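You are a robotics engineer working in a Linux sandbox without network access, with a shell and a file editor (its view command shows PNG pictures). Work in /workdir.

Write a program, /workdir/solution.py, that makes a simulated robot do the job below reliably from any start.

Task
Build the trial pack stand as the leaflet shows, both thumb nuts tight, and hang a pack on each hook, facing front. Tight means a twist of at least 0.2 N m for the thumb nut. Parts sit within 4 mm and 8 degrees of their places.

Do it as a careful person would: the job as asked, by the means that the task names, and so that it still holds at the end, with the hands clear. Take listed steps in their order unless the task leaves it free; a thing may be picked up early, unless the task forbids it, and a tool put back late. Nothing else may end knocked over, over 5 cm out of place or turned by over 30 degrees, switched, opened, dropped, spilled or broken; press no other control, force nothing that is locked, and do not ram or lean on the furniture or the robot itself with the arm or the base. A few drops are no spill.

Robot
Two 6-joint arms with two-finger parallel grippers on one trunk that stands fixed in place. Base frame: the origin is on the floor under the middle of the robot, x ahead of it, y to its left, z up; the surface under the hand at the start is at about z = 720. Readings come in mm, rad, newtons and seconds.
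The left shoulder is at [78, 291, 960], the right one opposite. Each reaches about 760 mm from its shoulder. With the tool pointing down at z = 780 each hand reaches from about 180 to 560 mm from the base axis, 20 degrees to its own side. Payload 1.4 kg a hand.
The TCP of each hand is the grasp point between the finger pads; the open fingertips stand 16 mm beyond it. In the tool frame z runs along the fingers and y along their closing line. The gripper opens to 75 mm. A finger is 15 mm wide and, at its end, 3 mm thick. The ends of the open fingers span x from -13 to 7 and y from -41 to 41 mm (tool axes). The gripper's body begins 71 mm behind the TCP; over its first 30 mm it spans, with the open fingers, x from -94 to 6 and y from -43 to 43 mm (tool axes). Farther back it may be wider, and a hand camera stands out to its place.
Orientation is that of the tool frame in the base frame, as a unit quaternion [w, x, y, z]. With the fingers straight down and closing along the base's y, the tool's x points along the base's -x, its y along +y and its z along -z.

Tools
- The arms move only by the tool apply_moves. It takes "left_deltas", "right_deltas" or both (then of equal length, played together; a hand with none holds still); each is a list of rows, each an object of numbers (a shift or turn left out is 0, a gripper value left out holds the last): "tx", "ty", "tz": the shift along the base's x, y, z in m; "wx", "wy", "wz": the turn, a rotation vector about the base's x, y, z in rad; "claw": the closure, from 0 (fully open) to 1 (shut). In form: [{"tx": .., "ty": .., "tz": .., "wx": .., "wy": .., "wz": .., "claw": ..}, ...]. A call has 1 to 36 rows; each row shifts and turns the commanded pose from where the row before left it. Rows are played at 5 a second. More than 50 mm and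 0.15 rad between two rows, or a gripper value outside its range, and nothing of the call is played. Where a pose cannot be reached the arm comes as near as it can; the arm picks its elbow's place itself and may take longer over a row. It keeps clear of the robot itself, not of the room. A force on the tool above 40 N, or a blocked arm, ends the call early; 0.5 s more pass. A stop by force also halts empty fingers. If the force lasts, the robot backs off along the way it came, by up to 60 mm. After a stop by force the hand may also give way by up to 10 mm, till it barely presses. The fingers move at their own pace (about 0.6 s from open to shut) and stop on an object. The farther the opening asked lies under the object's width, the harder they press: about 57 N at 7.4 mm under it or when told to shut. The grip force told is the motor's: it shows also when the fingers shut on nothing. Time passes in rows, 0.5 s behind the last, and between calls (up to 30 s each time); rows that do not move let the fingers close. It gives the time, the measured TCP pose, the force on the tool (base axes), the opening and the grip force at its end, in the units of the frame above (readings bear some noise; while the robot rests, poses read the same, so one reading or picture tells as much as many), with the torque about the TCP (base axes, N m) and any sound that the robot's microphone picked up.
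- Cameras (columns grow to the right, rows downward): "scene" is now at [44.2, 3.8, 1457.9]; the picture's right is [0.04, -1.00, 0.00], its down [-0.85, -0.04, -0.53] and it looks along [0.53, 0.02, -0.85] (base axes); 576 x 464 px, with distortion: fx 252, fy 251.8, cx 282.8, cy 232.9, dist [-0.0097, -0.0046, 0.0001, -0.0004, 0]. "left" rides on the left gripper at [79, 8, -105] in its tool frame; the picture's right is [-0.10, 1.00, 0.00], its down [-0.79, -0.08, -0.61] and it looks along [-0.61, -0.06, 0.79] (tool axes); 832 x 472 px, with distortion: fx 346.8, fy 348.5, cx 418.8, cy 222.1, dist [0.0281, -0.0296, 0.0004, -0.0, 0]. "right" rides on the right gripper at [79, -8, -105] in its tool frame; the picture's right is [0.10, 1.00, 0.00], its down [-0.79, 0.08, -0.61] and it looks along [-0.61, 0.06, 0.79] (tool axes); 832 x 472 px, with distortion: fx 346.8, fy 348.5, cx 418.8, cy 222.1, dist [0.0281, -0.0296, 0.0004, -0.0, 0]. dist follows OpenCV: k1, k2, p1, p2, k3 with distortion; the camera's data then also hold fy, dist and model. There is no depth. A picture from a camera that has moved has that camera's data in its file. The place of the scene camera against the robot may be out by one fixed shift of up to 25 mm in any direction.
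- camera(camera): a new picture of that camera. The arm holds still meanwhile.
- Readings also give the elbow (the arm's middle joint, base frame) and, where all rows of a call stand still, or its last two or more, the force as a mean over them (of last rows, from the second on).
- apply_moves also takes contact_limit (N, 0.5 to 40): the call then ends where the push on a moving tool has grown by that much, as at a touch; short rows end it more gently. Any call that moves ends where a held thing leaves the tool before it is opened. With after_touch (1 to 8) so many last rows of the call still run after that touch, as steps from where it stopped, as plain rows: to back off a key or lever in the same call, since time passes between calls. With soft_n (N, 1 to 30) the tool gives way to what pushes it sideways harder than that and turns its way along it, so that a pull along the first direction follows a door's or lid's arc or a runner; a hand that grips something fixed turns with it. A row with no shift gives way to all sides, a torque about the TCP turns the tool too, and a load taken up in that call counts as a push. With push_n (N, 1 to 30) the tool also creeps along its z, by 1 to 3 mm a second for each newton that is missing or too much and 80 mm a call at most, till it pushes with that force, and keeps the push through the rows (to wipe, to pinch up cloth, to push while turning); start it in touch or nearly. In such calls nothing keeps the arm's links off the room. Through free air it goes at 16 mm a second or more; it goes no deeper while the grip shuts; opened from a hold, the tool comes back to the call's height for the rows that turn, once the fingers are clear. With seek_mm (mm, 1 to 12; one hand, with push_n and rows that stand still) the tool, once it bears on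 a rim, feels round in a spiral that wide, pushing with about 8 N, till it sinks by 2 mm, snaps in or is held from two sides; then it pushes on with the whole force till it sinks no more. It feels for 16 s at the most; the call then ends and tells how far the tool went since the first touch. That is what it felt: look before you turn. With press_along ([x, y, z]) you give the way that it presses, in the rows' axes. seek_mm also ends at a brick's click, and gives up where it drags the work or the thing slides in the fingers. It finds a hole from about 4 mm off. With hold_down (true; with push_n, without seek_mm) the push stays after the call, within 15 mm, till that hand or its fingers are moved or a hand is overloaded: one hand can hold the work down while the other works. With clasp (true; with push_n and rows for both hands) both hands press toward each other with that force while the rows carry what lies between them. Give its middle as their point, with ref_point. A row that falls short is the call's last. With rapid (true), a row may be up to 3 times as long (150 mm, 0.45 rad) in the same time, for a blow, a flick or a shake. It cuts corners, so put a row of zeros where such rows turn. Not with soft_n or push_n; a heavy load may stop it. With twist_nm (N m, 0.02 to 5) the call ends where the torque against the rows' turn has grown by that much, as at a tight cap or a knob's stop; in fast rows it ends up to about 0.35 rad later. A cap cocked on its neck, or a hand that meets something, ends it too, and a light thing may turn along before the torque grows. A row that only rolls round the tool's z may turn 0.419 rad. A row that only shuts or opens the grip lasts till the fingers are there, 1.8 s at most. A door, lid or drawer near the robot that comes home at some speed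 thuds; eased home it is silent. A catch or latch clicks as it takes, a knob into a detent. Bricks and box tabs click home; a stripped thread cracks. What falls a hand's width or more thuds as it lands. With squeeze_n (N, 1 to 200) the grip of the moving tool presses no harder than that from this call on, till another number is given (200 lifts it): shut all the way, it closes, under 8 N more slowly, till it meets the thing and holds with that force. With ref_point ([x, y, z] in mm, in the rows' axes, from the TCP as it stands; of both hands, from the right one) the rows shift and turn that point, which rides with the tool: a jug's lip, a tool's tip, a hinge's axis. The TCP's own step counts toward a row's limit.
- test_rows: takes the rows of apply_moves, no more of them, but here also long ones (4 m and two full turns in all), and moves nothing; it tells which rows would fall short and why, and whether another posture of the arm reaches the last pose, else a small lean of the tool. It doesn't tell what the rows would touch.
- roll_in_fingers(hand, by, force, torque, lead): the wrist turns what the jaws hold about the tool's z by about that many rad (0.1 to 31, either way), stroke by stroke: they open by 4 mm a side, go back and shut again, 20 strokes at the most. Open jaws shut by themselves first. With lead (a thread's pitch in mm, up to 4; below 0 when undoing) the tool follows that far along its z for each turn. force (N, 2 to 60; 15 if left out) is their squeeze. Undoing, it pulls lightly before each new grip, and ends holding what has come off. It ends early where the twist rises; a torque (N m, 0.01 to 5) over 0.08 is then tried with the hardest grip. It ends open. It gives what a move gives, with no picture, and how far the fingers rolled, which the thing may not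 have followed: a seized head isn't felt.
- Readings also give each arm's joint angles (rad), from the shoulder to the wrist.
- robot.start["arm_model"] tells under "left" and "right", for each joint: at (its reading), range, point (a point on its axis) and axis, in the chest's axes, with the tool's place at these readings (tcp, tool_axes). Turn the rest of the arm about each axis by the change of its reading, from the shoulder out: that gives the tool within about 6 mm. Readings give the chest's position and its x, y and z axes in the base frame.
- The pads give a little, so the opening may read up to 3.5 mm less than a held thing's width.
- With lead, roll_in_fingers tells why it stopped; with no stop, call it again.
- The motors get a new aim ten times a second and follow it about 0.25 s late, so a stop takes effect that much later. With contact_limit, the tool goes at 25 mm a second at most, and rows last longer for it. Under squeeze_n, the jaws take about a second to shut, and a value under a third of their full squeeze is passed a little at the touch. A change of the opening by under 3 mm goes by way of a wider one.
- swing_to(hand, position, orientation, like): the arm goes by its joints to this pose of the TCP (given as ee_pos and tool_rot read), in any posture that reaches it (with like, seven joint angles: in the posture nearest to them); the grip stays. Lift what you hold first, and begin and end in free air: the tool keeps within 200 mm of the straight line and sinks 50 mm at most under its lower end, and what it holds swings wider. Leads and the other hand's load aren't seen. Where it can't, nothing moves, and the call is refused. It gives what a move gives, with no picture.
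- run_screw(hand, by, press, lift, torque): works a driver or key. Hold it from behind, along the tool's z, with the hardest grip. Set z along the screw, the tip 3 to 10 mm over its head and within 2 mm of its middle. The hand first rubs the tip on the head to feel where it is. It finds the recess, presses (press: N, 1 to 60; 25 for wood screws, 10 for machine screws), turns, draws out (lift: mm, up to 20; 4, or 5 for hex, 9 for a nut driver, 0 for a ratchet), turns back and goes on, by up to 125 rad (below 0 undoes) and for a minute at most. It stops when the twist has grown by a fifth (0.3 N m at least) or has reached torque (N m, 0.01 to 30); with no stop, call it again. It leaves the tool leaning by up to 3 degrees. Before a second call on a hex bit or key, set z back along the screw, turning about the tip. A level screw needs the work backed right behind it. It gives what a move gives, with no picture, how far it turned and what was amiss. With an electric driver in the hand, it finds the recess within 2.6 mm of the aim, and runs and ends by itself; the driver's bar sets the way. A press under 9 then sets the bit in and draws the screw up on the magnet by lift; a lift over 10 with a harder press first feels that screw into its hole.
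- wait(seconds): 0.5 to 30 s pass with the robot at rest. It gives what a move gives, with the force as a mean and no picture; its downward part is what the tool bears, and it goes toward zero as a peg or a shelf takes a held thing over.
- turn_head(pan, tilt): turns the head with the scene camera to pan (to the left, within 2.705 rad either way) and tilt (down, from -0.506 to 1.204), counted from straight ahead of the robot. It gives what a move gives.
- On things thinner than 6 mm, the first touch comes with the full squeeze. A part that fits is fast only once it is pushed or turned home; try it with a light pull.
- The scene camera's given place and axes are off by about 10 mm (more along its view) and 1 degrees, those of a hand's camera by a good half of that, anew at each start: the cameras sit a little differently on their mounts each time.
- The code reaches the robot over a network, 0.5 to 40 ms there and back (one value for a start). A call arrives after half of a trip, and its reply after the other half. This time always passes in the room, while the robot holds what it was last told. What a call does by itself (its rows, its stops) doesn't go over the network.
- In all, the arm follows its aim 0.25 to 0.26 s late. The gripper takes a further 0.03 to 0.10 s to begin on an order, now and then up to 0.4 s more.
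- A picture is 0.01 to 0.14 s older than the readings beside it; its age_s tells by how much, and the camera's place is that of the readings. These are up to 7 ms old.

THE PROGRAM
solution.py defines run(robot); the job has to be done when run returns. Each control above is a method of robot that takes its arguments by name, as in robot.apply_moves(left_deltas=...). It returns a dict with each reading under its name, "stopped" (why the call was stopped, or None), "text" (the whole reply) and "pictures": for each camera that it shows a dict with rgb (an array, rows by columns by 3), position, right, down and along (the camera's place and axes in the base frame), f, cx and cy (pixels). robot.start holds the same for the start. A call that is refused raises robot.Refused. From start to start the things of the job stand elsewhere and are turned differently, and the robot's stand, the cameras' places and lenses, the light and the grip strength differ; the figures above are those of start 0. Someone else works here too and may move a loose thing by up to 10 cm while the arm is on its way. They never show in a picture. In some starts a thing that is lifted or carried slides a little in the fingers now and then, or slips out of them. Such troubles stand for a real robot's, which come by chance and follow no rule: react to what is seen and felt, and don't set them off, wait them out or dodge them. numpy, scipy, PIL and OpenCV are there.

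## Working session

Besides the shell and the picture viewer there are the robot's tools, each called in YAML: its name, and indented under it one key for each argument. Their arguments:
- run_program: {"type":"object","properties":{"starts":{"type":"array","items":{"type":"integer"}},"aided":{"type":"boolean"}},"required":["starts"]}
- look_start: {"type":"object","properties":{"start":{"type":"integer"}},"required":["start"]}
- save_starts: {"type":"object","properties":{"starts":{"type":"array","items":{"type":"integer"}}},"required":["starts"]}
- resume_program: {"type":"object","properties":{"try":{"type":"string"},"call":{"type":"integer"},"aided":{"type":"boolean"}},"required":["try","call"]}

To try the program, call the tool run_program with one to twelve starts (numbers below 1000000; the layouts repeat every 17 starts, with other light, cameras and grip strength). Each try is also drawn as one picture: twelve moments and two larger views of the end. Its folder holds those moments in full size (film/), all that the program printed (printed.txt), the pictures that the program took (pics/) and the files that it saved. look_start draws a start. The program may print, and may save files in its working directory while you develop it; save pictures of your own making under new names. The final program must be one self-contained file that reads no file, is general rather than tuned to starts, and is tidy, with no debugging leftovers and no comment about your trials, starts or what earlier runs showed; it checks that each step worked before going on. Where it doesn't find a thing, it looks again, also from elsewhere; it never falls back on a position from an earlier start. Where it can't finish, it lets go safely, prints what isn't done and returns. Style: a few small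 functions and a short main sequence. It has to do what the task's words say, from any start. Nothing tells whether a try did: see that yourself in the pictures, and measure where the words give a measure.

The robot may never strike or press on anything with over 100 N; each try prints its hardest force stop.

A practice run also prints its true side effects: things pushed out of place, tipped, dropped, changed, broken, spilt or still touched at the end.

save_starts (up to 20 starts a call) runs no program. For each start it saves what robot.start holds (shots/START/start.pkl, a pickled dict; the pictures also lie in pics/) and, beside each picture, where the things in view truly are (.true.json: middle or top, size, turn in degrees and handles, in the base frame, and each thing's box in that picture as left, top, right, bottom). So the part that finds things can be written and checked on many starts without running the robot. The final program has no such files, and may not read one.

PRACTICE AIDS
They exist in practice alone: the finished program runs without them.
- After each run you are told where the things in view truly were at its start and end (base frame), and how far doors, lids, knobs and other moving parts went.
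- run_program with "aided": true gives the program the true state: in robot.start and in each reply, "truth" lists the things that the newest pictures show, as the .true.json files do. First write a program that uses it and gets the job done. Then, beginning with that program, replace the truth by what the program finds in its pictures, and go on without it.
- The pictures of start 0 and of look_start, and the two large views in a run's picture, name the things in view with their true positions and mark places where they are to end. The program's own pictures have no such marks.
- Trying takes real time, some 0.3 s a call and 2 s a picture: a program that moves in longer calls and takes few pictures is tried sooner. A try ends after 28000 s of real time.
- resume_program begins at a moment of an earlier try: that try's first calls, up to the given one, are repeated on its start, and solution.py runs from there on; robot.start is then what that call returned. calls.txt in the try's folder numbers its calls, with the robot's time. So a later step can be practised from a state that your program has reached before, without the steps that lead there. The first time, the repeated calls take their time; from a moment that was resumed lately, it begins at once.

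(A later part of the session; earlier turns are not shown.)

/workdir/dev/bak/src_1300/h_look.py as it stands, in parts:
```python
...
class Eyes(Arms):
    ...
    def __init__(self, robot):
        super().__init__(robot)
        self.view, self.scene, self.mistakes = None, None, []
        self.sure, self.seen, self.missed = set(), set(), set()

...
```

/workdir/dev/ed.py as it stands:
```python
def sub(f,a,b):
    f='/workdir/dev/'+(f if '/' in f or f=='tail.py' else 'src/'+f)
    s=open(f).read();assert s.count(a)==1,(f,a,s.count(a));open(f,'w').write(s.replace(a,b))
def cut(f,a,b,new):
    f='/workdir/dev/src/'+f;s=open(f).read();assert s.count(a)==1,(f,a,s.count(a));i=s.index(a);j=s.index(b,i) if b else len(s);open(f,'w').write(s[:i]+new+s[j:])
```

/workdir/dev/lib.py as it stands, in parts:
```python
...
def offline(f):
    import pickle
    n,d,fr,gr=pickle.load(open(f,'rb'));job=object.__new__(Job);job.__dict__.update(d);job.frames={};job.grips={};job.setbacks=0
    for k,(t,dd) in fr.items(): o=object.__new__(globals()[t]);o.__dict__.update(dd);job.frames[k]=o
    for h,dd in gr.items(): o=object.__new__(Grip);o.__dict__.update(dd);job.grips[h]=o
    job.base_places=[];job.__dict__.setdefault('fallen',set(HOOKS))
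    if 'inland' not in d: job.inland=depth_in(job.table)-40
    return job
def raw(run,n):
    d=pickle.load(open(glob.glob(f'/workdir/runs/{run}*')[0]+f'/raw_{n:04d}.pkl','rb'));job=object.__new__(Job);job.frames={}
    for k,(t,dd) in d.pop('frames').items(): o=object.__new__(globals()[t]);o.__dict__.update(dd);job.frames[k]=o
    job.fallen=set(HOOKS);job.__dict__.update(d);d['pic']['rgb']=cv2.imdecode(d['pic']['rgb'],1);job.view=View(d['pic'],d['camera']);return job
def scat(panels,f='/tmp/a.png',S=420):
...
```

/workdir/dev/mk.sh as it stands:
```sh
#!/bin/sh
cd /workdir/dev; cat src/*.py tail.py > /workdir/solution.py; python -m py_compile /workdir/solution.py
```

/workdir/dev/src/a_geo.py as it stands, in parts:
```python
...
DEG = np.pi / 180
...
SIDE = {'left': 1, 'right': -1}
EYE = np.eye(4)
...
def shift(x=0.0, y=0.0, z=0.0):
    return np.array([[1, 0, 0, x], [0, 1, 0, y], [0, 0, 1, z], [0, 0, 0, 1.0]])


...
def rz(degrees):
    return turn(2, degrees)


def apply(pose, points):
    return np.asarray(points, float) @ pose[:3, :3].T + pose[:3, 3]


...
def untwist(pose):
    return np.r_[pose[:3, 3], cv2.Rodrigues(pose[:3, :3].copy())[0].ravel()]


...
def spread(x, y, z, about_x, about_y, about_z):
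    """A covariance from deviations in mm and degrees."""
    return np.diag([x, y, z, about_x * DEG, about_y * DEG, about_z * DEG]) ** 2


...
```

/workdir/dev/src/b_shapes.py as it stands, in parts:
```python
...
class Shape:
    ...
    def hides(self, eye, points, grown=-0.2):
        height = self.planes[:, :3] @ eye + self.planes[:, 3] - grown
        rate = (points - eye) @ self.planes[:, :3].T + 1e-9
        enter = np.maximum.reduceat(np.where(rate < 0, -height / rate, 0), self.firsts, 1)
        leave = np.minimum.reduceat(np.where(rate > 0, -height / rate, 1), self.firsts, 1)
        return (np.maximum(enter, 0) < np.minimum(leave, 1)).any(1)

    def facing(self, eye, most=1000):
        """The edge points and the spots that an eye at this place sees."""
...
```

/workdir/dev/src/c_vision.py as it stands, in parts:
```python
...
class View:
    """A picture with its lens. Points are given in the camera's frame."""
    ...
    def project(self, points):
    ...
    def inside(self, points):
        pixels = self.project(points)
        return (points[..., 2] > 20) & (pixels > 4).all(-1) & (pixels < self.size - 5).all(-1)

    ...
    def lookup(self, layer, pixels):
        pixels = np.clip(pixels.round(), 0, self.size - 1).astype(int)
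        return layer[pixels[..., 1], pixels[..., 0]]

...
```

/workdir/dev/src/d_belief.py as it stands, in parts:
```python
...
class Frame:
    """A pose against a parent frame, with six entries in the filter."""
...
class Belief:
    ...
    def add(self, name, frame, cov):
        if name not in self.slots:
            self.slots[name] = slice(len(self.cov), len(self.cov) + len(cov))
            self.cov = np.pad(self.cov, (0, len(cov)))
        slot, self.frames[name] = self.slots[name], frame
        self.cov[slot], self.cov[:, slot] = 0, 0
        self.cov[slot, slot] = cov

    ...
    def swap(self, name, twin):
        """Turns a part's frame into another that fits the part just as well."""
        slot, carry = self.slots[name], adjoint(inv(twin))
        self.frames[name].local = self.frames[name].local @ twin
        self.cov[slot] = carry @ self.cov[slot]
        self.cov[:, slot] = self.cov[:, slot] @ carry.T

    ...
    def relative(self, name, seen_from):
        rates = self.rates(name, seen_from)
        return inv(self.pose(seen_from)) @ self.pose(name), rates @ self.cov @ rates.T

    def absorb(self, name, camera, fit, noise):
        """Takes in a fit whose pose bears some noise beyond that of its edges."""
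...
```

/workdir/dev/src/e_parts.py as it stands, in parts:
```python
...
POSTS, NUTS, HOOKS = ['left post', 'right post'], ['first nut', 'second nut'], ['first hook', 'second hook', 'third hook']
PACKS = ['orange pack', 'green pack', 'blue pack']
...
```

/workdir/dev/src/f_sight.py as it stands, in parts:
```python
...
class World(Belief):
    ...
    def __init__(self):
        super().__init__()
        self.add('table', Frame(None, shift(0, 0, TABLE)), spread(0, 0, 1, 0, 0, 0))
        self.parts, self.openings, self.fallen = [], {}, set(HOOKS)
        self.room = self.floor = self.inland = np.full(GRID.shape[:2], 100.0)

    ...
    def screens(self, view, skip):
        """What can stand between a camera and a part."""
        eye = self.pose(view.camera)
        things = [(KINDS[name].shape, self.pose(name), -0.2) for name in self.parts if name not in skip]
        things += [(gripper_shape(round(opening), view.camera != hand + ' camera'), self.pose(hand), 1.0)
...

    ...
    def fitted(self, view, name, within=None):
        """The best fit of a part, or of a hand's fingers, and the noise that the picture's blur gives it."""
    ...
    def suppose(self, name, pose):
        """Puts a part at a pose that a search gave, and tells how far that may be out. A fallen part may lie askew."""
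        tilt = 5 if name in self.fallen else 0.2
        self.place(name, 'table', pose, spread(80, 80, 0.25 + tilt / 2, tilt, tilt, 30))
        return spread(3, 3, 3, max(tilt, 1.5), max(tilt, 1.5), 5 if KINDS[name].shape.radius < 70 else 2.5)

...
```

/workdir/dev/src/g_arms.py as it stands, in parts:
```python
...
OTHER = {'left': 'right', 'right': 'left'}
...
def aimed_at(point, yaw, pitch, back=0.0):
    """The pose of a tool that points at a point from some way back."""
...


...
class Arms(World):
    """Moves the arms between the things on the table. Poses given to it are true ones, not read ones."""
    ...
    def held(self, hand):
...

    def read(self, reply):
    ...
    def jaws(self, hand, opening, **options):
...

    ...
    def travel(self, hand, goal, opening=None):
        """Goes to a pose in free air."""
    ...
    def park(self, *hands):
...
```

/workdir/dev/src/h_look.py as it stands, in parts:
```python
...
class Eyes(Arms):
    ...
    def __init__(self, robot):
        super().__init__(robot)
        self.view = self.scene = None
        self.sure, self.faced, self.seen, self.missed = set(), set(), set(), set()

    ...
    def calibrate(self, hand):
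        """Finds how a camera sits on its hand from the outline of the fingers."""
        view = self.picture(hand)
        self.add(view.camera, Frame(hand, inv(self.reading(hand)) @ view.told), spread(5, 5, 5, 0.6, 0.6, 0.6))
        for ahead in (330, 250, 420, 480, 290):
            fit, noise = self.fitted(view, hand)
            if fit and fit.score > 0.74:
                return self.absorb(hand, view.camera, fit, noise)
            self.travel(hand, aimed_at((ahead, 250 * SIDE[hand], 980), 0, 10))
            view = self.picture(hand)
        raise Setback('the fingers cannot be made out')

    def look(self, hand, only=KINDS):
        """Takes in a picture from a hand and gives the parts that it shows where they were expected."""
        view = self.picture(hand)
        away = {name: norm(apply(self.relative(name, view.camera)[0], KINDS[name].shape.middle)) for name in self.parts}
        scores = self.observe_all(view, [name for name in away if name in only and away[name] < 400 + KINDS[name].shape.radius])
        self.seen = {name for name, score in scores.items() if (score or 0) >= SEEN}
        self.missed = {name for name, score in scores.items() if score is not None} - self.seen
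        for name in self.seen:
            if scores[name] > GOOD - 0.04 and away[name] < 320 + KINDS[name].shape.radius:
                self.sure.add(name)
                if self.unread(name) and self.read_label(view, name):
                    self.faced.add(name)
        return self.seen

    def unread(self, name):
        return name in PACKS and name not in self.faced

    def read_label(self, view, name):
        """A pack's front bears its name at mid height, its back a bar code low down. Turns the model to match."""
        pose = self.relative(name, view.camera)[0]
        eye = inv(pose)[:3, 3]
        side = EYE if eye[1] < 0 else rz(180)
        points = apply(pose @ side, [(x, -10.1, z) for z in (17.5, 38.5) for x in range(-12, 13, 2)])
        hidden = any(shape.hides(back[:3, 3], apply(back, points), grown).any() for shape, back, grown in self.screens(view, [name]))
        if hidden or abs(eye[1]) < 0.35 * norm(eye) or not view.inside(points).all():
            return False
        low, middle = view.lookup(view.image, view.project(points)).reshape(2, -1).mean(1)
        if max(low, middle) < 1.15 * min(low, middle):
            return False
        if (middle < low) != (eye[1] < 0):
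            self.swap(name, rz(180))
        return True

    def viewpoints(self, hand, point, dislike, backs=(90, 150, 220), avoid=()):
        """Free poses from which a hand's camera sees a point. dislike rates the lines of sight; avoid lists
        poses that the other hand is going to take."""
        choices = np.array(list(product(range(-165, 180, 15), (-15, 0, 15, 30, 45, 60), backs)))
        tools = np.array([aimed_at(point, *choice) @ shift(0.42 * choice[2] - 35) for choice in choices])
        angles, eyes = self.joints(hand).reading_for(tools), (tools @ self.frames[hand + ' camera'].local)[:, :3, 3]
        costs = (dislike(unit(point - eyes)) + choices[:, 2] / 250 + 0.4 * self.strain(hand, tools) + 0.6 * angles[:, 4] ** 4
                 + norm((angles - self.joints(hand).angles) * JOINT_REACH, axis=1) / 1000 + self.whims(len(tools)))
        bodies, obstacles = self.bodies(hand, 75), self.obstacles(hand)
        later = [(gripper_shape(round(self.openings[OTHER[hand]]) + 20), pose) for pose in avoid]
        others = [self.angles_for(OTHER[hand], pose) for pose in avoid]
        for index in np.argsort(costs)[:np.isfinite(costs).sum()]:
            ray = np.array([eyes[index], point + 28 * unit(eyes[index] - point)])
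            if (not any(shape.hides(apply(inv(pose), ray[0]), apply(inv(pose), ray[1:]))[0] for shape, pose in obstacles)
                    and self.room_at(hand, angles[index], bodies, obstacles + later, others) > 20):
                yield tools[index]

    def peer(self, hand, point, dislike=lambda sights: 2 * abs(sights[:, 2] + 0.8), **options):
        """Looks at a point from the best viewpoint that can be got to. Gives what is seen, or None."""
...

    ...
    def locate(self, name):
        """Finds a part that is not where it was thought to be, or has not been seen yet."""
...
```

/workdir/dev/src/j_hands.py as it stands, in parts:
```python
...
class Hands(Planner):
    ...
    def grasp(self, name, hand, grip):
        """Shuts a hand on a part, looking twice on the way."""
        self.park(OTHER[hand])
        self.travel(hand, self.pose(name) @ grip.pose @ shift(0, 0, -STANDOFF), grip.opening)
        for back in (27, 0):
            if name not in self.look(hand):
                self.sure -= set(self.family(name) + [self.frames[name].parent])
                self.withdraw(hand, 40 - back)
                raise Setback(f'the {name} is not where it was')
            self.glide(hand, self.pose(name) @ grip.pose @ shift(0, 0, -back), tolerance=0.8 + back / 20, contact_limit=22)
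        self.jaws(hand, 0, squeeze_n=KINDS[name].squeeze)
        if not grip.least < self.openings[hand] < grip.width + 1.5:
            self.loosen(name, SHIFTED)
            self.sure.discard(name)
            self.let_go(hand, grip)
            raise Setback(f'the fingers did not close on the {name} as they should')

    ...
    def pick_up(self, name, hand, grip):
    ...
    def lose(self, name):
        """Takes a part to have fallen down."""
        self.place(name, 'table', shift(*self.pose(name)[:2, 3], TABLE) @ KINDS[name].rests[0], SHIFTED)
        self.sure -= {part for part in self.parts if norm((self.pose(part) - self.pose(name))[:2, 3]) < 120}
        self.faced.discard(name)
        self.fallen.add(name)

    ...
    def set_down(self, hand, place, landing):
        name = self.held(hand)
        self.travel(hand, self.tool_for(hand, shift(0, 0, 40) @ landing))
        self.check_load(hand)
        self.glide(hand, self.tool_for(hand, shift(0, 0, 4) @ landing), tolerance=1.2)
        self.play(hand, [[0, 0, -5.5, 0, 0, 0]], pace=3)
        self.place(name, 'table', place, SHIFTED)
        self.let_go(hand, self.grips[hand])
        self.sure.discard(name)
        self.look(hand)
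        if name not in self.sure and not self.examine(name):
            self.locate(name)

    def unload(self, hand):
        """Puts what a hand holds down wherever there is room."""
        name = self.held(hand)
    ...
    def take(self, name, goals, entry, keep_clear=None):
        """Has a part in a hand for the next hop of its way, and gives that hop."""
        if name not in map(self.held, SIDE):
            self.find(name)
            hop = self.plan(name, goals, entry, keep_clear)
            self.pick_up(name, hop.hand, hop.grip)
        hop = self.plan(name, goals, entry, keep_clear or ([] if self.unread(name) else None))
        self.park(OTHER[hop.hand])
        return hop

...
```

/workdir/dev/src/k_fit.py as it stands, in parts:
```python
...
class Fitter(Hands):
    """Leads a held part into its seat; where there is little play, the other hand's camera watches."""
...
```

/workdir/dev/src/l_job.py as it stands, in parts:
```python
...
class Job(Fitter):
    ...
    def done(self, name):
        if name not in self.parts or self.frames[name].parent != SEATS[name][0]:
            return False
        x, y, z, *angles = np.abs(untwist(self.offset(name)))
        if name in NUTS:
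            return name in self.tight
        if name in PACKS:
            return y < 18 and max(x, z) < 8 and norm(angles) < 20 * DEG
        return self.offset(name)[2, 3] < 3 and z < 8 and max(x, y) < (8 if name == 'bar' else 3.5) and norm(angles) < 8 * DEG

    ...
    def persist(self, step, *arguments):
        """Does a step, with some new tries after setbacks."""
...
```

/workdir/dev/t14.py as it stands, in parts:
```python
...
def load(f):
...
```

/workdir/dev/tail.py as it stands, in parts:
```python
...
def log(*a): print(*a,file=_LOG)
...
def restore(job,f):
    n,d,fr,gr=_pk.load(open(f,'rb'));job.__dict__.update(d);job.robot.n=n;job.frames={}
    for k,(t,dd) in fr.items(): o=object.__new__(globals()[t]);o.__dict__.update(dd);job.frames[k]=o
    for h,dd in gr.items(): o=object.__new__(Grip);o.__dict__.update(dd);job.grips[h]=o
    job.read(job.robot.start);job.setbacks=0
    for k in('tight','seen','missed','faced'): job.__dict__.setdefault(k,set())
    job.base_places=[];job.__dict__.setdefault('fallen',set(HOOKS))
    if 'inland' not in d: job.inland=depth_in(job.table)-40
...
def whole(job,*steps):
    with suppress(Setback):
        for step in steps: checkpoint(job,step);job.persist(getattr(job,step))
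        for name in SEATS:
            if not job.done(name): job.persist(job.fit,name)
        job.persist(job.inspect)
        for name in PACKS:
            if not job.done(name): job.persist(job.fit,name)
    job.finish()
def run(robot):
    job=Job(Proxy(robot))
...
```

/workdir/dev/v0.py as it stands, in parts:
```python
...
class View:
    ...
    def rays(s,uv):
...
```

View /tmp/a.png

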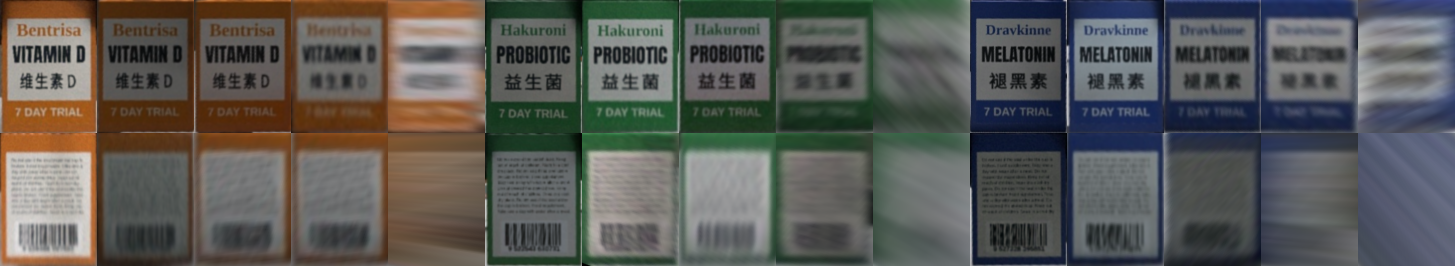

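```bash
cat > /tmp/l3.py <<'E'
import pickle,numpy as np
D=pickle.load(open('/tmp/labs1.pkl','rb'))+pickle.load(open('/tmp/labs2.pkl','rb'))
R=[]
for d in D:
    r=lambda z:int(round((66-z)*2));xs=slice(24,73,4)
    if not(d['ok'][r(17.5),xs].all() and d['ok'][r(38.5),xs].all()): continue
    p=d['patch'].astype(float).mean(2);low,mid=p[r(17.5),xs].mean(),p[r(38.5),xs].mean()
    e=d['eye'];dist=np.linalg.norm(e-[0,0,28]);R.append((np.log(low/mid)*(1 if d['front'] else -1),abs(e[1])/np.linalg.norm(e),dist,d['score'],d['n'],d['front'],d['run']))
A=np.array([r[:4] for r in R])
for lo,hi in ((0,.15),(.15,.25),(.25,.35),(.35,.5),(.5,.7),(.7,1)):
  for a,b in ((0,250),(250,350),(350,500)):
    s=A[(A[:,1]>=lo)&(A[:,1]<hi)&(A[:,2]>=a)&(A[:,2]<b),0]
    if len(s): print(lo,hi,a,b,len(s),np.percentile(s,[0,5,25,50]).round(2))
for r in R:
    if r[0]<0.03 and r[1]>.3: print(np.round(r[:4],2),r[4:])
E
python3 /tmp/l3.py
```

```text
0 0.15 0 250 14 [-0.53 -0.31 -0.11  0.09]
0 0.15 250 350 10 [-0.19 -0.09  0.07  0.14]
0 0.15 350 500 31 [-0.4  -0.24 -0.06  0.15]
0.15 0.25 0 250 9 [0.2  0.23 0.31 0.35]
0.15 0.25 250 350 19 [-0.13 -0.12 -0.05  0.07]
0.15 0.25 350 500 20 [0.1  0.11 0.14 0.17]
0.25 0.35 0 250 14 [0.41 0.42 0.44 0.46]
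0.25 0.35 250 350 8 [0.3  0.3  0.32 0.38]
0.25 0.35 350 500 19 [0.11 0.21 0.41 0.45]
0.35 0.5 0 250 20 [0.36 0.38 0.45 0.5 ]
0.35 0.5 250 350 41 [0.29 0.32 0.4  0.44]
0.35 0.5 350 500 32 [0.32 0.35 0.42 0.44]
0.5 0.7 0 250 74 [0.25 0.38 0.55 0.66]
0.5 0.7 250 350 37 [0.29 0.47 0.58 0.63]
0.5 0.7 350 500 47 [0.36 0.4  0.46 0.55]
0.7 1 0 250 332 [-0.94  0.31  0.57  0.67]
0.7 1 250 350 24 [0.08 0.45 0.57 0.64]
0.7 1 350 500 33 [0.48 0.48 0.52 0.58]
[ -0.94   0.79 203.59   0.58] (1064, np.True_, '048_start9')
```

```bash
cd /workdir/dev; ./lg 050_start30 . 150 | head -24; echo; grep -n 'fit second nut' -A90 ../runs/050_start31/log.txt | grep -n 'Tz\|!!\|camera' | sed 's/  */ /g' | cut -c1-170 | tail -5; grep -n '!!' ../runs/050_start31/log.txt
```

```text
==== checkpoint survey call 0
#0 survey
#2 travel right [ 330. -250. 980.]
#5 travel right [ 250. -250. 980.]
#8 travel right [ 420. -250. 980.]
#11 travel right [ 480. -250. 980.]
#14 travel right [ 290. -250. 980.]
 !! survey the fingers cannot be made out
==== checkpoint setback call 17
#17 recover
#17 survey
#19 travel right [ 330. -250. 980.]
#22 travel right [ 250. -250. 980.]
#25 travel left [ 135.2 506.7 1000. ]
#27 travel right [ 135.2 -506.7 1000. ]
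 #30 turn_ r n0 [0. 0. 0. 0. 0. 0.] {'pan': 0.0, 'tilt': 1.05} [133.5, -507.3, 999.7] F [-1.5, 1.7, -2.3] w 75.1 Tz -0.06 0.1 
#31 spot base
 -> True
#31 spot holder
 -> True
#31 spot bar
 -> True
#31 spot first nut
 -> True

174:1249- #798 apply r n1 [-0.2 -1.1 -3.5 -0.4 0.1 -0. ] [442.5, 74.7, 938.1] F [6.1, 4.6, 2.1] w 11.5 Tz 0.0 57.0 
176:1251- #799 apply r n1 [ 1.1 0.8 -3.5 -0. -0. -0. ] [442.8, 75.7, 934.2] F [6.4, 5.5, 2.6] w 11.5 Tz 0.01 57.7 
178:1253- #800 apply r n1 [ 0.7 0. -3.5 -0. -0. -0. ] [443.1, 75.5, 930.7] F [8.1, 6.4, 1.8] w 11.5 Tz 0.01 57.6 
180:1255- #801 apply r n1 [ 0.5 0.2 -3.5 -0. -0. -0. ] [444.5, 76.5, 930.2] F [-0.6, 0.6, 1.5] w 11.5 Tz 0.0 56.9 
182:1257- #802 apply r n1 [-0.6 -0.6 -3.5 -0.1 -0. -0. ] [444.3, 76.0, 924.3] F [-7.4, -4.9, -2.9] w 11.5 Tz 0.0 56.8 
1164:  !! fit the second nut has not come tight
```

```bash
cd /workdir/dev; grep 'TRUE.*pack' ../runs/048_start9/log.txt; grep '#1064' ../runs/048_start9/log.txt | cut -c1-200; sed -n 1120,1166p ../runs/050_start31/log.txt | sed 's/  */ /g' | cut -c1-190; ls ../runs/050_start30/pics | head -12
```

```text
   TRUE orange pack [430.0, 166.0, 826.0] -106.0 1 err [-0.5 -1.5 -0.5] -106.6
   TRUE green pack [407.0, 97.0, 825.0] -107.0 1 err [-0.9 -2.   1. ] -107.0
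   TRUE blue pack [388.0, 25.0, 825.0] -107.0 1 err [-1.2 -1.   1.3] -106.8
   #1064 right camera basb:79 grep:81 blup:92 orap:83 barb:89 sech:89 thih:67 sup77
1315s #1064 glide right [277.1  97.6 798.1]
 -> 0.26
 #712 apply r n2 [0. 0. 0. 0. 0. 0.] {'squeeze_n': 200} [431.4, -114.2, 903.5] F [4.5, 2.7, 1.5] w 25.3 Tz -0.04 56.9 
 #713 apply r n29 [ 3.4 2.1 4.3 -1. 11.3 -224.2] {'twist_nm': 0.15} [434.4, -113.0, 907.3] F [8.0, 1.7, 0.1] w 25.3 Tz 0.11 57.1 
 #714 apply r n2 [0. 0. 0. 0. 0. 0.] [436.2, -112.0, 909.6] F [3.3, -0.3, 0.8] w 43.3 Tz 0.03 0.2 
 #715 apply r n28 [ -4.9 -1. 3.8 0.7 -11.2 223.2] [430.3, -113.0, 911.2] F [6.4, 3.5, 0.5] w 43.3 Tz -0.03 0.0 
 #716 right camera basb:85 blup:82 barb:74 rigp:66 lefp:71 holh:81 firn:85 secn:68 firh:89 sech:80 sup83
1167s #716 glide right [ 433.5 -114. 903.3]
 #717 apply r n1 [ 1.8 -1.1 -8.1 0.3 -0.1 0.7] [432.7, -114.1, 906.0] F [1.7, 1.8, 2.3] w 43.3 Tz -0.04 0.1 
 #718 apply r n1 [-0.4 0. -2. -0.1 -0. -0. ] [432.2, -114.7, 903.1] F [0.7, 2.0, 1.2] w 43.3 Tz -0.02 0.0 
 -> 0.71
 #719 apply r n2 [0. 0. 0. 0. 0. 0.] {'squeeze_n': 200} [432.5, -114.2, 902.3] F [-4.7, -2.3, 0.2] w 25.9 Tz 0.02 56.9 
 #720 apply r n29 [ 2.3 2.2 4.8 -0.8 11.2 -223.8] {'twist_nm': 0.15} [433.7, -111.8, 905.5] F [3.2, 0.3, 0.7] w 25.9 Tz 0.12 56.3 
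 #721 apply r n2 [0. 0. 0. 0. 0. 0.] [434.8, -111.6, 907.7] F [2.5, 1.5, 1.0] w 43.0 Tz 0.01 0.0 
 #722 apply r n28 [ -3.4 -1.5 5. 0.5 -11. 223.3] [430.8, -112.8, 910.8] F [5.8, 3.6, 0.8] w 43.0 Tz -0.06 0.1 
 #723 right camera basb:85 blup:81 barb:75 rigp:65 lefp:69 holh:81 firn:83 secn:69 firh:88 sup82
1186s #723 glide right [ 433.3 -113.6 902.9]
 #724 apply r n1 [ 0.9 -0.6 -8.1 0.3 -0.2 0.9] [431.1, -113.9, 903.7] F [4.0, 3.7, 0.2] w 43.0 Tz -0.04 0.0 
 -> 1.34
 #725 apply r n2 [0. 0. 0. 0. 0. 0.] {'squeeze_n': 200} [431.4, -113.7, 903.7] F [-4.7, -1.6, -0.3] w 25.2 Tz 0.01 56.9 
 #726 apply r n29 [ 3.3 1.3 2.9 -0.9 11.1 -224.1] {'twist_nm': 0.15} [434.6, -112.6, 907.1] F [6.6, 1.5, 1.6] w 25.2 Tz 0.09 56.8 
 #727 apply r n2 [0. 0. 0. 0. 0. 0.] [435.5, -112.3, 906.8] F [5.4, 1.2, 1.0] w 43.2 Tz 0.04 0.1 
 #728 apply r n28 [ -4.1 -0.7 5.5 0.8 -11.6 222.9] [430.8, -113.0, 911.5] F [1.2, 1.5, -0.6] w 43.2 Tz -0.08 0.0 
 #729 right camera basb:83 blup:82 barb:74 rigp:65 lefp:77 holh:80 firn:85 secn:68 firh:88 sup80
1210s #729 glide right [ 433.2 -113.6 901.9]
 #730 apply r n1 [ 0.7 -0.4 -10. 0.4 -0.3 1.1] [431.2, -114.0, 902.6] F [3.8, 3.3, 1.4] w 43.2 Tz -0.01 0.0 
 -> 1.28
 #731 apply r n2 [0. 0. 0. 0. 0. 0.] {'squeeze_n': 200} [430.2, -113.6, 901.6] F [4.4, 4.1, 0.9] w 25.8 Tz 0.0 57.0 
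 #732 apply r n29 [ 4.6 1.2 4.1 -0.8 11. -224.2] {'twist_nm': 0.15} [435.5, -111.6, 904.9] F [-8.4, -2.5, -0.2] w 25.8 Tz -0.1 57.1 stopped in row 23 (right hand): the torque grew by the amo
 #733 apply r n2 [0. 0. 0. 0. 0. 0.] [436.7, -111.5, 905.8] F [-5.1, -1.9, -1.5] w 42.8 Tz -0.08 0.1 
 #734 apply r n22 [ -5.3 -1.5 5.7 1.1 -8.5 168.8] [430.8, -113.8, 909.7] F [6.7, 4.6, 0.0] w 42.8 Tz -0.05 0.0 
 #735 right camera basb:84 blup:82 barb:73 rigp:66 lefp:76 holh:81 firn:83 secn:68 firh:88 sech:84 sup81
1227s #735 glide right [ 433.7 -113.9 901.9]
 #736 apply r n1 [ 1.6 -0.2 -8.1 0.2 -0.1 -0.1] [431.9, -113.8, 903.9] F [0.2, 0.9, 2.7] w 42.8 Tz 0.0 0.0 
 #737 apply r n1 [ 0.4 -0.1 -1.6 0. 0.1 -0.1] [432.3, -113.7, 902.3] F [-0.3, 0.4, 1.4] w 42.8 Tz -0.02 0.1 
 -> 0.83
 #738 apply r n2 [0. 0. 0. 0. 0. 0.] {'squeeze_n': 200} [432.2, -114.0, 901.8] F [-1.7, 0.6, 1.0] w 25.1 Tz 0.02 57.0 
 #739 apply r n1 [ 0. 0. 0. 0. 0. -2.5] [432.4, -113.7, 901.6] F [-7.1, -5.1, 0.8] w 25.1 Tz 0.35 57.3 
 #740 apply r n1 [ 0. 0. 0. 0. 0. -2.5] [432.5, -114.1, 901.7] F [-5.1, -1.8, 0.7] w 25.1 Tz 0.3 56.4 
 #741 apply r n1 [ 0. 0. 0. 0. 0. -2.5] [432.0, -113.8, 901.9] F [5.5, 4.0, 3.8] w 25.1 Tz 0.19 56.9 
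 #742 apply r n1 [ 0. 0. 0. 0. 0. -2.5] [432.0, -114.0, 901.6] F [-6.1, -2.5, -0.3] w 25.1 Tz 0.35 57.4 
 #743 apply r n1 [ 0. 0. 0. 0. 0. -2.5] [432.0, -113.9, 901.5] F [-7.1, -4.1, 0.2] w 25.1 Tz 0.45 56.9 
 #744 apply r n2 [0. 0. 0. 0. 0. 0.] [431.9, -113.5, 901.3] F [-5.7, -3.0, -1.0] w 43.1 Tz 0.06 0.1 
 #745 apply r n3 [-0.1 -0.1 40. 0. 0. 0. ] [433.3, -112.2, 940.0] F [3.1, 1.7, -1.7] w 43.1 Tz 0.05 0.1 
 #746 right camera basb:89 rigp:81 lefp:70 secn:68 barb:68 holh:85 sup80
 !! fit the second nut has not come tight
==== checkpoint setback call 746
1238s #746 recover
000_left.json
000_left.png
000_right.json
000_right.png
000_scene.json
000_scene.png
001_left.json
001_left.png
002_right.json
002_right.png
005_right.json
005_right.png
```

```bash
cd /workdir/dev; cat > /tmp/c1.py <<'E'
import sys;sys.path.insert(0,'/workdir/dev')
from lib import *
import json
from PIL import Image
ims=[]
for f in sorted(glob.glob('/workdir/runs/050_start30/pics/0*_right.png'))[1:9]:
    ims.append(cv2.resize(np.array(Image.open(f).convert('RGB')),(416,236)))
cv2.imwrite('/tmp/a.png',np.vstack([np.hstack(ims[:4]),np.hstack(ims[4:8])])[...,::-1])
E
python3 /tmp/c1.py; cat ../runs/050_start30/pics/002_right.json; for r in ../runs/04[589]_* ../runs/050_*; do echo -n "$(basename $r):$(sed -n '1,/turn_/p' $r/log.txt | grep -c 'travel.*980') "; done
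```

```text
{"position": [277.2, -499.9, 1042.2], "right": [-0.0921, 0.9957, -0.0041], "down": [0.7889, 0.0755, 0.6098], "along": [0.6075, 0.0529, -0.7925], "f": 346.8, "cx": 418.8, "cy": 222.1, "fy": 348.5, "dist": [0.0281, -0.0296, 0.0004, -0.0, 0], "model": "radial", "age_s": 0.023}045_start0:0 045_start1:0 045_start5:0 045_start6:0 048_start10:0 048_start11:0 048_start7:0 048_start9:0 049_start19:0 049_start25:0 049_start27:0 049_start29:0 050_start24:0 050_start30:7 050_start31:0 050_start32:0 050_start33:0 050_start44:0 
```

View /tmp/a.png

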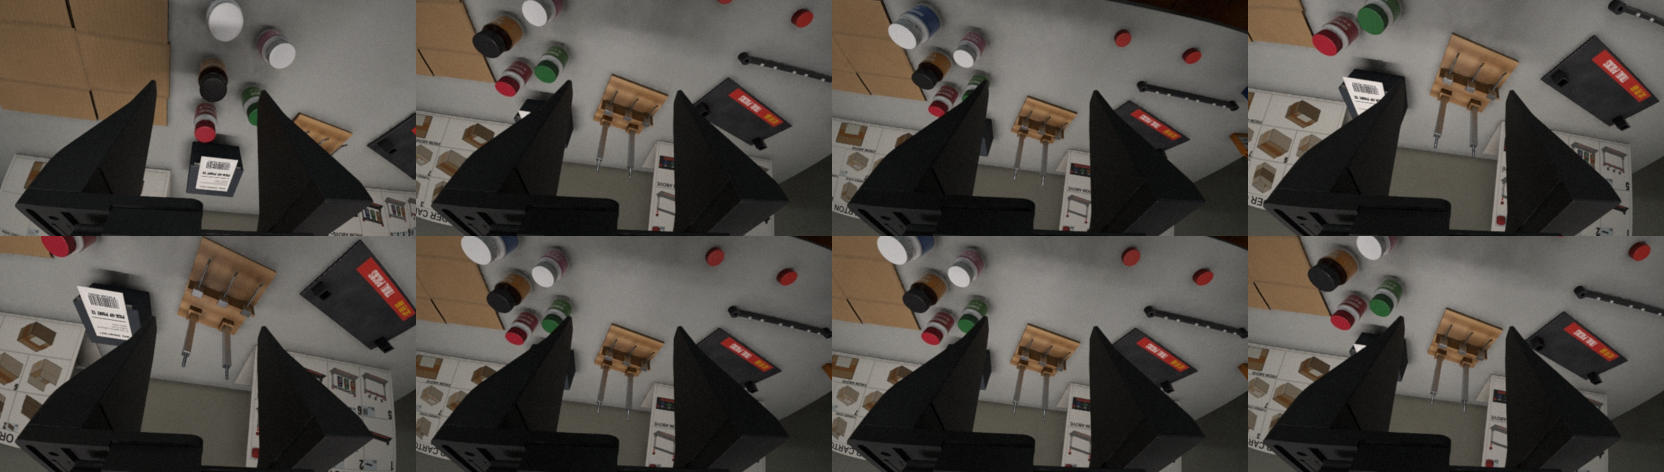

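```bash
cd /workdir/dev; cat > /tmp/c2.py <<'E'
import sys;sys.path.insert(0,'/workdir/dev')
from lib import *
import json
from PIL import Image
J=offline('/workdir/runs/050_start30/ck_0000.pkl')
def tryit(f,hand,mount):
    pic=json.load(open(f[:-3]+'json'));pic['rgb']=np.array(Image.open(f).convert('RGB'));v=View(pic,hand+' camera')
    J.add(v.camera,Frame(hand,mount),spread(5,5,5,.6,.6,.6));J.openings[hand]=75.
    fit,noise=J.fitted(v,hand);exp=J.relative(hand,v.camera)[0]
    return fit,untwist(inv(exp)@fit.pose)*[1,1,1,57.3,57.3,57.3],v
def mount(hand):
    s=SIDE[hand];T=shift(79,8*s,-105);R=np.array([[-.1*s,1,0],[-.79,-.08*s,-.61],[-.61,-.06*s,.79]]).T;u,_,w=np.linalg.svd(R);T[:3,:3]=u@w;return T
np.set_printoptions(precision=2,suppress=True)
for f in sorted(glob.glob('/workdir/runs/050_start30/pics/0*_right.png'))[1:9]:
    fit,d,v=tryit(f,'right',mount('right'));print(f[-13:],round(fit.score,2),round(fit.surprise,1),d)
S=[]
for r in sorted(glob.glob('/workdir/runs/04[3589]_*')+glob.glob('/workdir/runs/050_*')):
    for hand,n in (('left',1),('right',2)):
        f=f'{r}/pics/00{n}_{hand}.png'
        if os.path.exists(f):
            fit,d,v=tryit(f,hand,mount(hand));S.append((round(fit.score,2),round(fit.surprise,1),r[-11:],hand,d))
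for s in sorted(S,key=lambda s:s[0])[:8]: print(s)
print(np.std([s[4] for s in S],0),np.median([s[0] for s in S]))
E
sed -i '1a import os' /tmp/c2.py; python3 /tmp/c2.py
```

```text
002_right.png 0.98 11.7 [ 13.06  -2.04 -10.96   0.06   0.2    0.06]
005_right.png 0.55 2.9 [ 7.84  1.76 -0.51 -0.35  0.4   0.13]
008_right.png 0.59 2.7 [ 7.42  2.05  0.26 -0.32  0.44  0.11]
012_right.png 0.55 2.8 [ 7.73  1.82 -0.38 -0.31  0.45  0.11]
015_right.png 0.54 2.8 [ 7.68  1.86 -0.33 -0.29  0.45  0.11]
019_right.png 0.59 3.3 [ 8.55  1.24 -1.98 -0.24  0.39  0.09]
021_right.png 0.59 3.1 [ 8.21  1.51 -1.16 -0.31  0.39  0.12]
024_right.png 0.55 2.2 [ 6.62  2.48  1.29 -0.27  0.35  0.1 ]
(np.float64(0.87), np.float64(1.9), '/043_start4', 'left', array([ 2.14, -4.26,  4.55, -0.06, -0.05,  0.26]))
(np.float64(0.87), np.float64(2.5), '049_start25', 'left', array([-1.82, -3.08,  6.86,  0.28, -0.  ,  0.12]))
(np.float64(0.89), np.float64(0.2), '050_start30', 'left', array([ 1.94,  0.13,  0.25, -0.12,  0.05,  0.14]))
(np.float64(0.9), np.float64(0.9), '/043_start1', 'left', array([ 4.36,  0.75, -0.16,  0.14, -0.01, -0.07]))
(np.float64(0.9), np.float64(2.6), '/043_start4', 'right', array([-2.45, -2.6 ,  1.05,  0.77, -0.3 , -0.44]))
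(np.float64(0.9), np.float64(0.9), '/045_start1', 'left', array([ 4.36,  0.75, -0.16,  0.14, -0.01, -0.07]))
(np.float64(0.91), np.float64(3.0), '/043_start0', 'left', array([ 5.88, -0.51, -2.16, -0.59,  0.28,  0.45]))
(np.float64(0.91), np.float64(3.0), '/045_start0', 'left', array([ 5.88, -0.51, -2.16, -0.59,  0.28,  0.45]))
[4.84 3.62 4.65 0.28 0.17 0.2 ] 0.95
```

```bash
cd /workdir/dev; python3 - <<'E'
from ed import sub,cut
sub('h_look.py',"""spread(5, 5, 5, 0.6, 0.6, 0.6))
        for ahead in (330, 250, 420, 480, 290):
            fit, noise = self.fitted(view, hand)
            if fit and fit.score > 0.74:
                return self.absorb(hand, view.camera, fit, noise)
""","""spread(7, 7, 7, 0.6, 0.6, 0.6))
        for ahead in (330, 250, 420, 480, 290):
            for fit, noise in (self.fitted(view, hand) for _ in range(6)):
                if fit and fit.score > 0.78:
                    return self.absorb(hand, view.camera, fit, noise)
""")
sub('h_look.py',"self.sure, self.faced, self.seen, self.missed = set(), set(), set(), set()","self.sure, self.seen, self.missed = set(), set(), set()")
sub('h_look.py',"""                if self.unread(name) and self.read_label(view, name):
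                    self.faced.add(name)
""","""                if name in PACKS:
                    self.facing[name] = np.clip(self.facing[name] + self.read_label(view, name), -1, 1)
""")
cut('h_look.py',"    def unread(self, name):","    def viewpoints(",'''    def read_label(self, view, name):
        """How far a picture bears out which way a pack faces, or with a minus belies it. The front has the name
        at mid height, the back a bar code low down."""
        pose = self.relative(name, view.camera)[0]
        eye = inv(pose)[:3, 3]
        side = EYE if eye[1] < 0 else rz(180)
        points = apply(pose @ side, [(x, -10.1, z) for z in (17.5, 38.5) for x in range(-12, 13, 2)])
        hidden = any(shape.hides(back[:3, 3], apply(back, points), grown).any()
                     for shape, back, grown in self.screens(view, [name]))
        if hidden or abs(eye[1]) < 0.35 * norm(eye) or not view.inside(points).all():
            return 0.0
        low, middle = view.lookup(view.image, view.project(points)).reshape(2, -1).mean(1) + 1
        return -np.sign(eye[1]) * np.clip(np.log(low / middle), -0.6, 0.6)

    def unread(self, name):
        return name in PACKS and abs(self.facing[name]) < 0.2

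    def heed_label(self, name):
        """Turns a pack's model round if its label has shown it to face the other way."""
        if self.facing.get(name, 0) < 0:
            self.swap(name, rz(180))
            self.facing[name] *= -1

''')
sub('h_look.py',"""        self.sure.discard(name)
        self.faced.discard(name)
""","""        self.sure.discard(name)
""")
sub('h_look.py',"""            self.locate(name)

    def survey""","""            self.locate(name)
        self.heed_label(name)

    def survey""")
sub('f_sight.py',"self.parts, self.openings, self.fallen = [], {}, set(HOOKS)","self.parts, self.openings, self.fallen, self.facing = [], {}, set(HOOKS), dict.fromkeys(PACKS, 0.0)")
sub('f_sight.py',"""        tilt = 5 if name in self.fallen else 0.2
""","""        tilt, self.facing[name] = 5 if name in self.fallen else 0.2, 0.0
""")
sub('j_hands.py',"""        self.faced.discard(name)
""","""        self.facing[name] = 0.0
""")
sub('j_hands.py',"""            self.pick_up(name, hop.hand, hop.grip)
""","""            self.pick_up(name, hop.hand, hop.grip)
        self.heed_label(name)
""")
sub('l_job.py',"return y < 18 and max(x, z) < 8 and norm(angles) < 20 * DEG","return y < 18 and max(x, z) < 8 and norm(angles) < 20 * DEG and self.facing[name] > 0")
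sub('tail.py',"""        for name in PACKS:
            if not job.done(name): job.persist(job.fit,name)
""","""        for name in PACKS:
            if not job.done(name): job.persist(job.fit,name)
        log('FACING',job.facing)
""")
sub('tail.py',"    for k in('tight','seen','missed','faced'): job.__dict__.setdefault(k,set())\n","    if 'facing' not in d: job.facing={p:float(p in d['faced']) for p in PACKS}\n")
s=open('lib.py').read()
s=s.replace("    if 'inland' not in d: job","    job.__dict__.setdefault('facing',dict.fromkeys(PACKS,1.0))\n    if 'inland' not in d: job").replace("job.fallen=set(HOOKS);job.__dict__","job.fallen=set(HOOKS);job.facing=dict.fromkeys(PACKS,1.0);job.__dict__")
open('lib.py','w').write(s)
E
grep -n 'faced' src/*.py tail.py; sed -i 's/spread(5,5,5,.6,.6,.6)/spread(7,7,7,.6,.6,.6)/' /tmp/c2.py; python3 /tmp/c2.py
```

```text
tail.py:78:    if 'facing' not in d: job.facing={p:float(p in d['faced']) for p in PACKS}
002_right.png 0.98 6.1 [ 13.07  -2.04 -11.     0.06   0.19   0.05]
005_right.png 0.85 6.0 [ 13.04  -2.   -10.94   0.06   0.2    0.08]
008_right.png 0.59 1.7 [ 7.43  2.06  0.19 -0.3   0.39  0.15]
012_right.png 0.85 6.0 [ 13.04  -2.01 -10.91   0.08   0.2    0.08]
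015_right.png 0.9 6.0 [ 13.05  -2.05 -10.94   0.03   0.19   0.02]
019_right.png 0.91 6.0 [ 13.07  -2.02 -10.96   0.08   0.16   0.06]
021_right.png 0.91 6.0 [ 13.04  -2.03 -10.92   0.08   0.15   0.03]
024_right.png 0.9 6.0 [ 13.04  -2.01 -10.98   0.06   0.16   0.06]
(np.float64(0.86), np.float64(1.0), '/043_start4', 'left', array([ 2.13, -4.28,  4.56, -0.09, -0.07,  0.22]))
(np.float64(0.87), np.float64(1.4), '049_start25', 'left', array([-1.83, -3.09,  6.89,  0.27, -0.01,  0.1 ]))
(np.float64(0.89), np.float64(0.2), '050_start30', 'left', array([ 1.94,  0.13,  0.25, -0.12,  0.05,  0.13]))
(np.float64(0.9), np.float64(0.5), '/043_start1', 'left', array([ 4.36,  0.75, -0.17,  0.15, -0.03, -0.06]))
(np.float64(0.9), np.float64(2.4), '/043_start4', 'right', array([-2.45, -2.61,  1.06,  0.75, -0.3 , -0.47]))
(np.float64(0.9), np.float64(0.5), '/045_start1', 'left', array([ 4.36,  0.75, -0.17,  0.15, -0.03, -0.06]))
(np.float64(0.91), np.float64(2.3), '/043_start0', 'left', array([ 5.88, -0.52, -2.18, -0.6 ,  0.27,  0.43]))
(np.float64(0.91), np.float64(2.3), '/045_start0', 'left', array([ 5.88, -0.52, -2.18, -0.61,  0.27,  0.43]))
[4.84 3.64 4.67 0.28 0.17 0.18] 0.95
```

```bash
cd /workdir/dev; cat > script_drop.py <<'E'
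_rng=np.random.default_rng(int(abs(robot.start['left_ee_pos'][0]*10+robot.start['right_ee_pos'][1]*1000)))
_all=['left post','right post','bar','first nut','second nut','first hook','second hook','third hook']+PACKS
DROPS={n:_rng.uniform(0.1,0.95) for n in [_rng.choice(['left post','right post','bar','bar']),_rng.choice(NUTS),_rng.choice(HOOKS),_rng.choice(PACKS)]}
log('DROPS',DROPS);print('DROPS',{str(k):round(v,2) for k,v in DROPS.items()})
_fo=Arms.follow;_pr=Fitter.present
def _present(self,hand):
    name=self.held(hand)
    if name in NUTS and name in DROPS and UNDER:
        with suppress(Setback):
            self.travel(hand,aimed_at((350,60*SIDE[hand],960),-70*SIDE[hand],65))
            ax=self.pose(name)[:3,2]
            self.peer(OTHER[hand],self.pose(name)[:3,3],lambda rays:-6*rays@ax,backs=(80,120,170));log('UNDER',self.robot.n)
            self.park(OTHER[hand])
            self.travel(hand,aimed_at((330,150*SIDE[hand],800),0,0))
    self._armed=True
    try: _pr(self,hand)
    finally: self._armed=False
def _follow(self,hand,path,**k):
    name=self.held(hand)
    if name in DROPS and getattr(self,'_armed',0):
        f=DROPS.pop(name);_fo(self,hand,path[:max(1,int(f*len(path)))],**k)
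        log('DROP',name,self.pose(name)[:3,3]);self.jaws(hand,min(75,self.openings[hand]+14));self.jaws(hand,0)
        return 'dropped'
    return _fo(self,hand,path,**k)
UNDER=True
Arms.follow=_follow;Fitter.present=_present
whole(job,'survey','take_stock','set_base','clear_stand')
E
cp script_drop.py script.py; ./mk.sh
```

```text
(no output)
```

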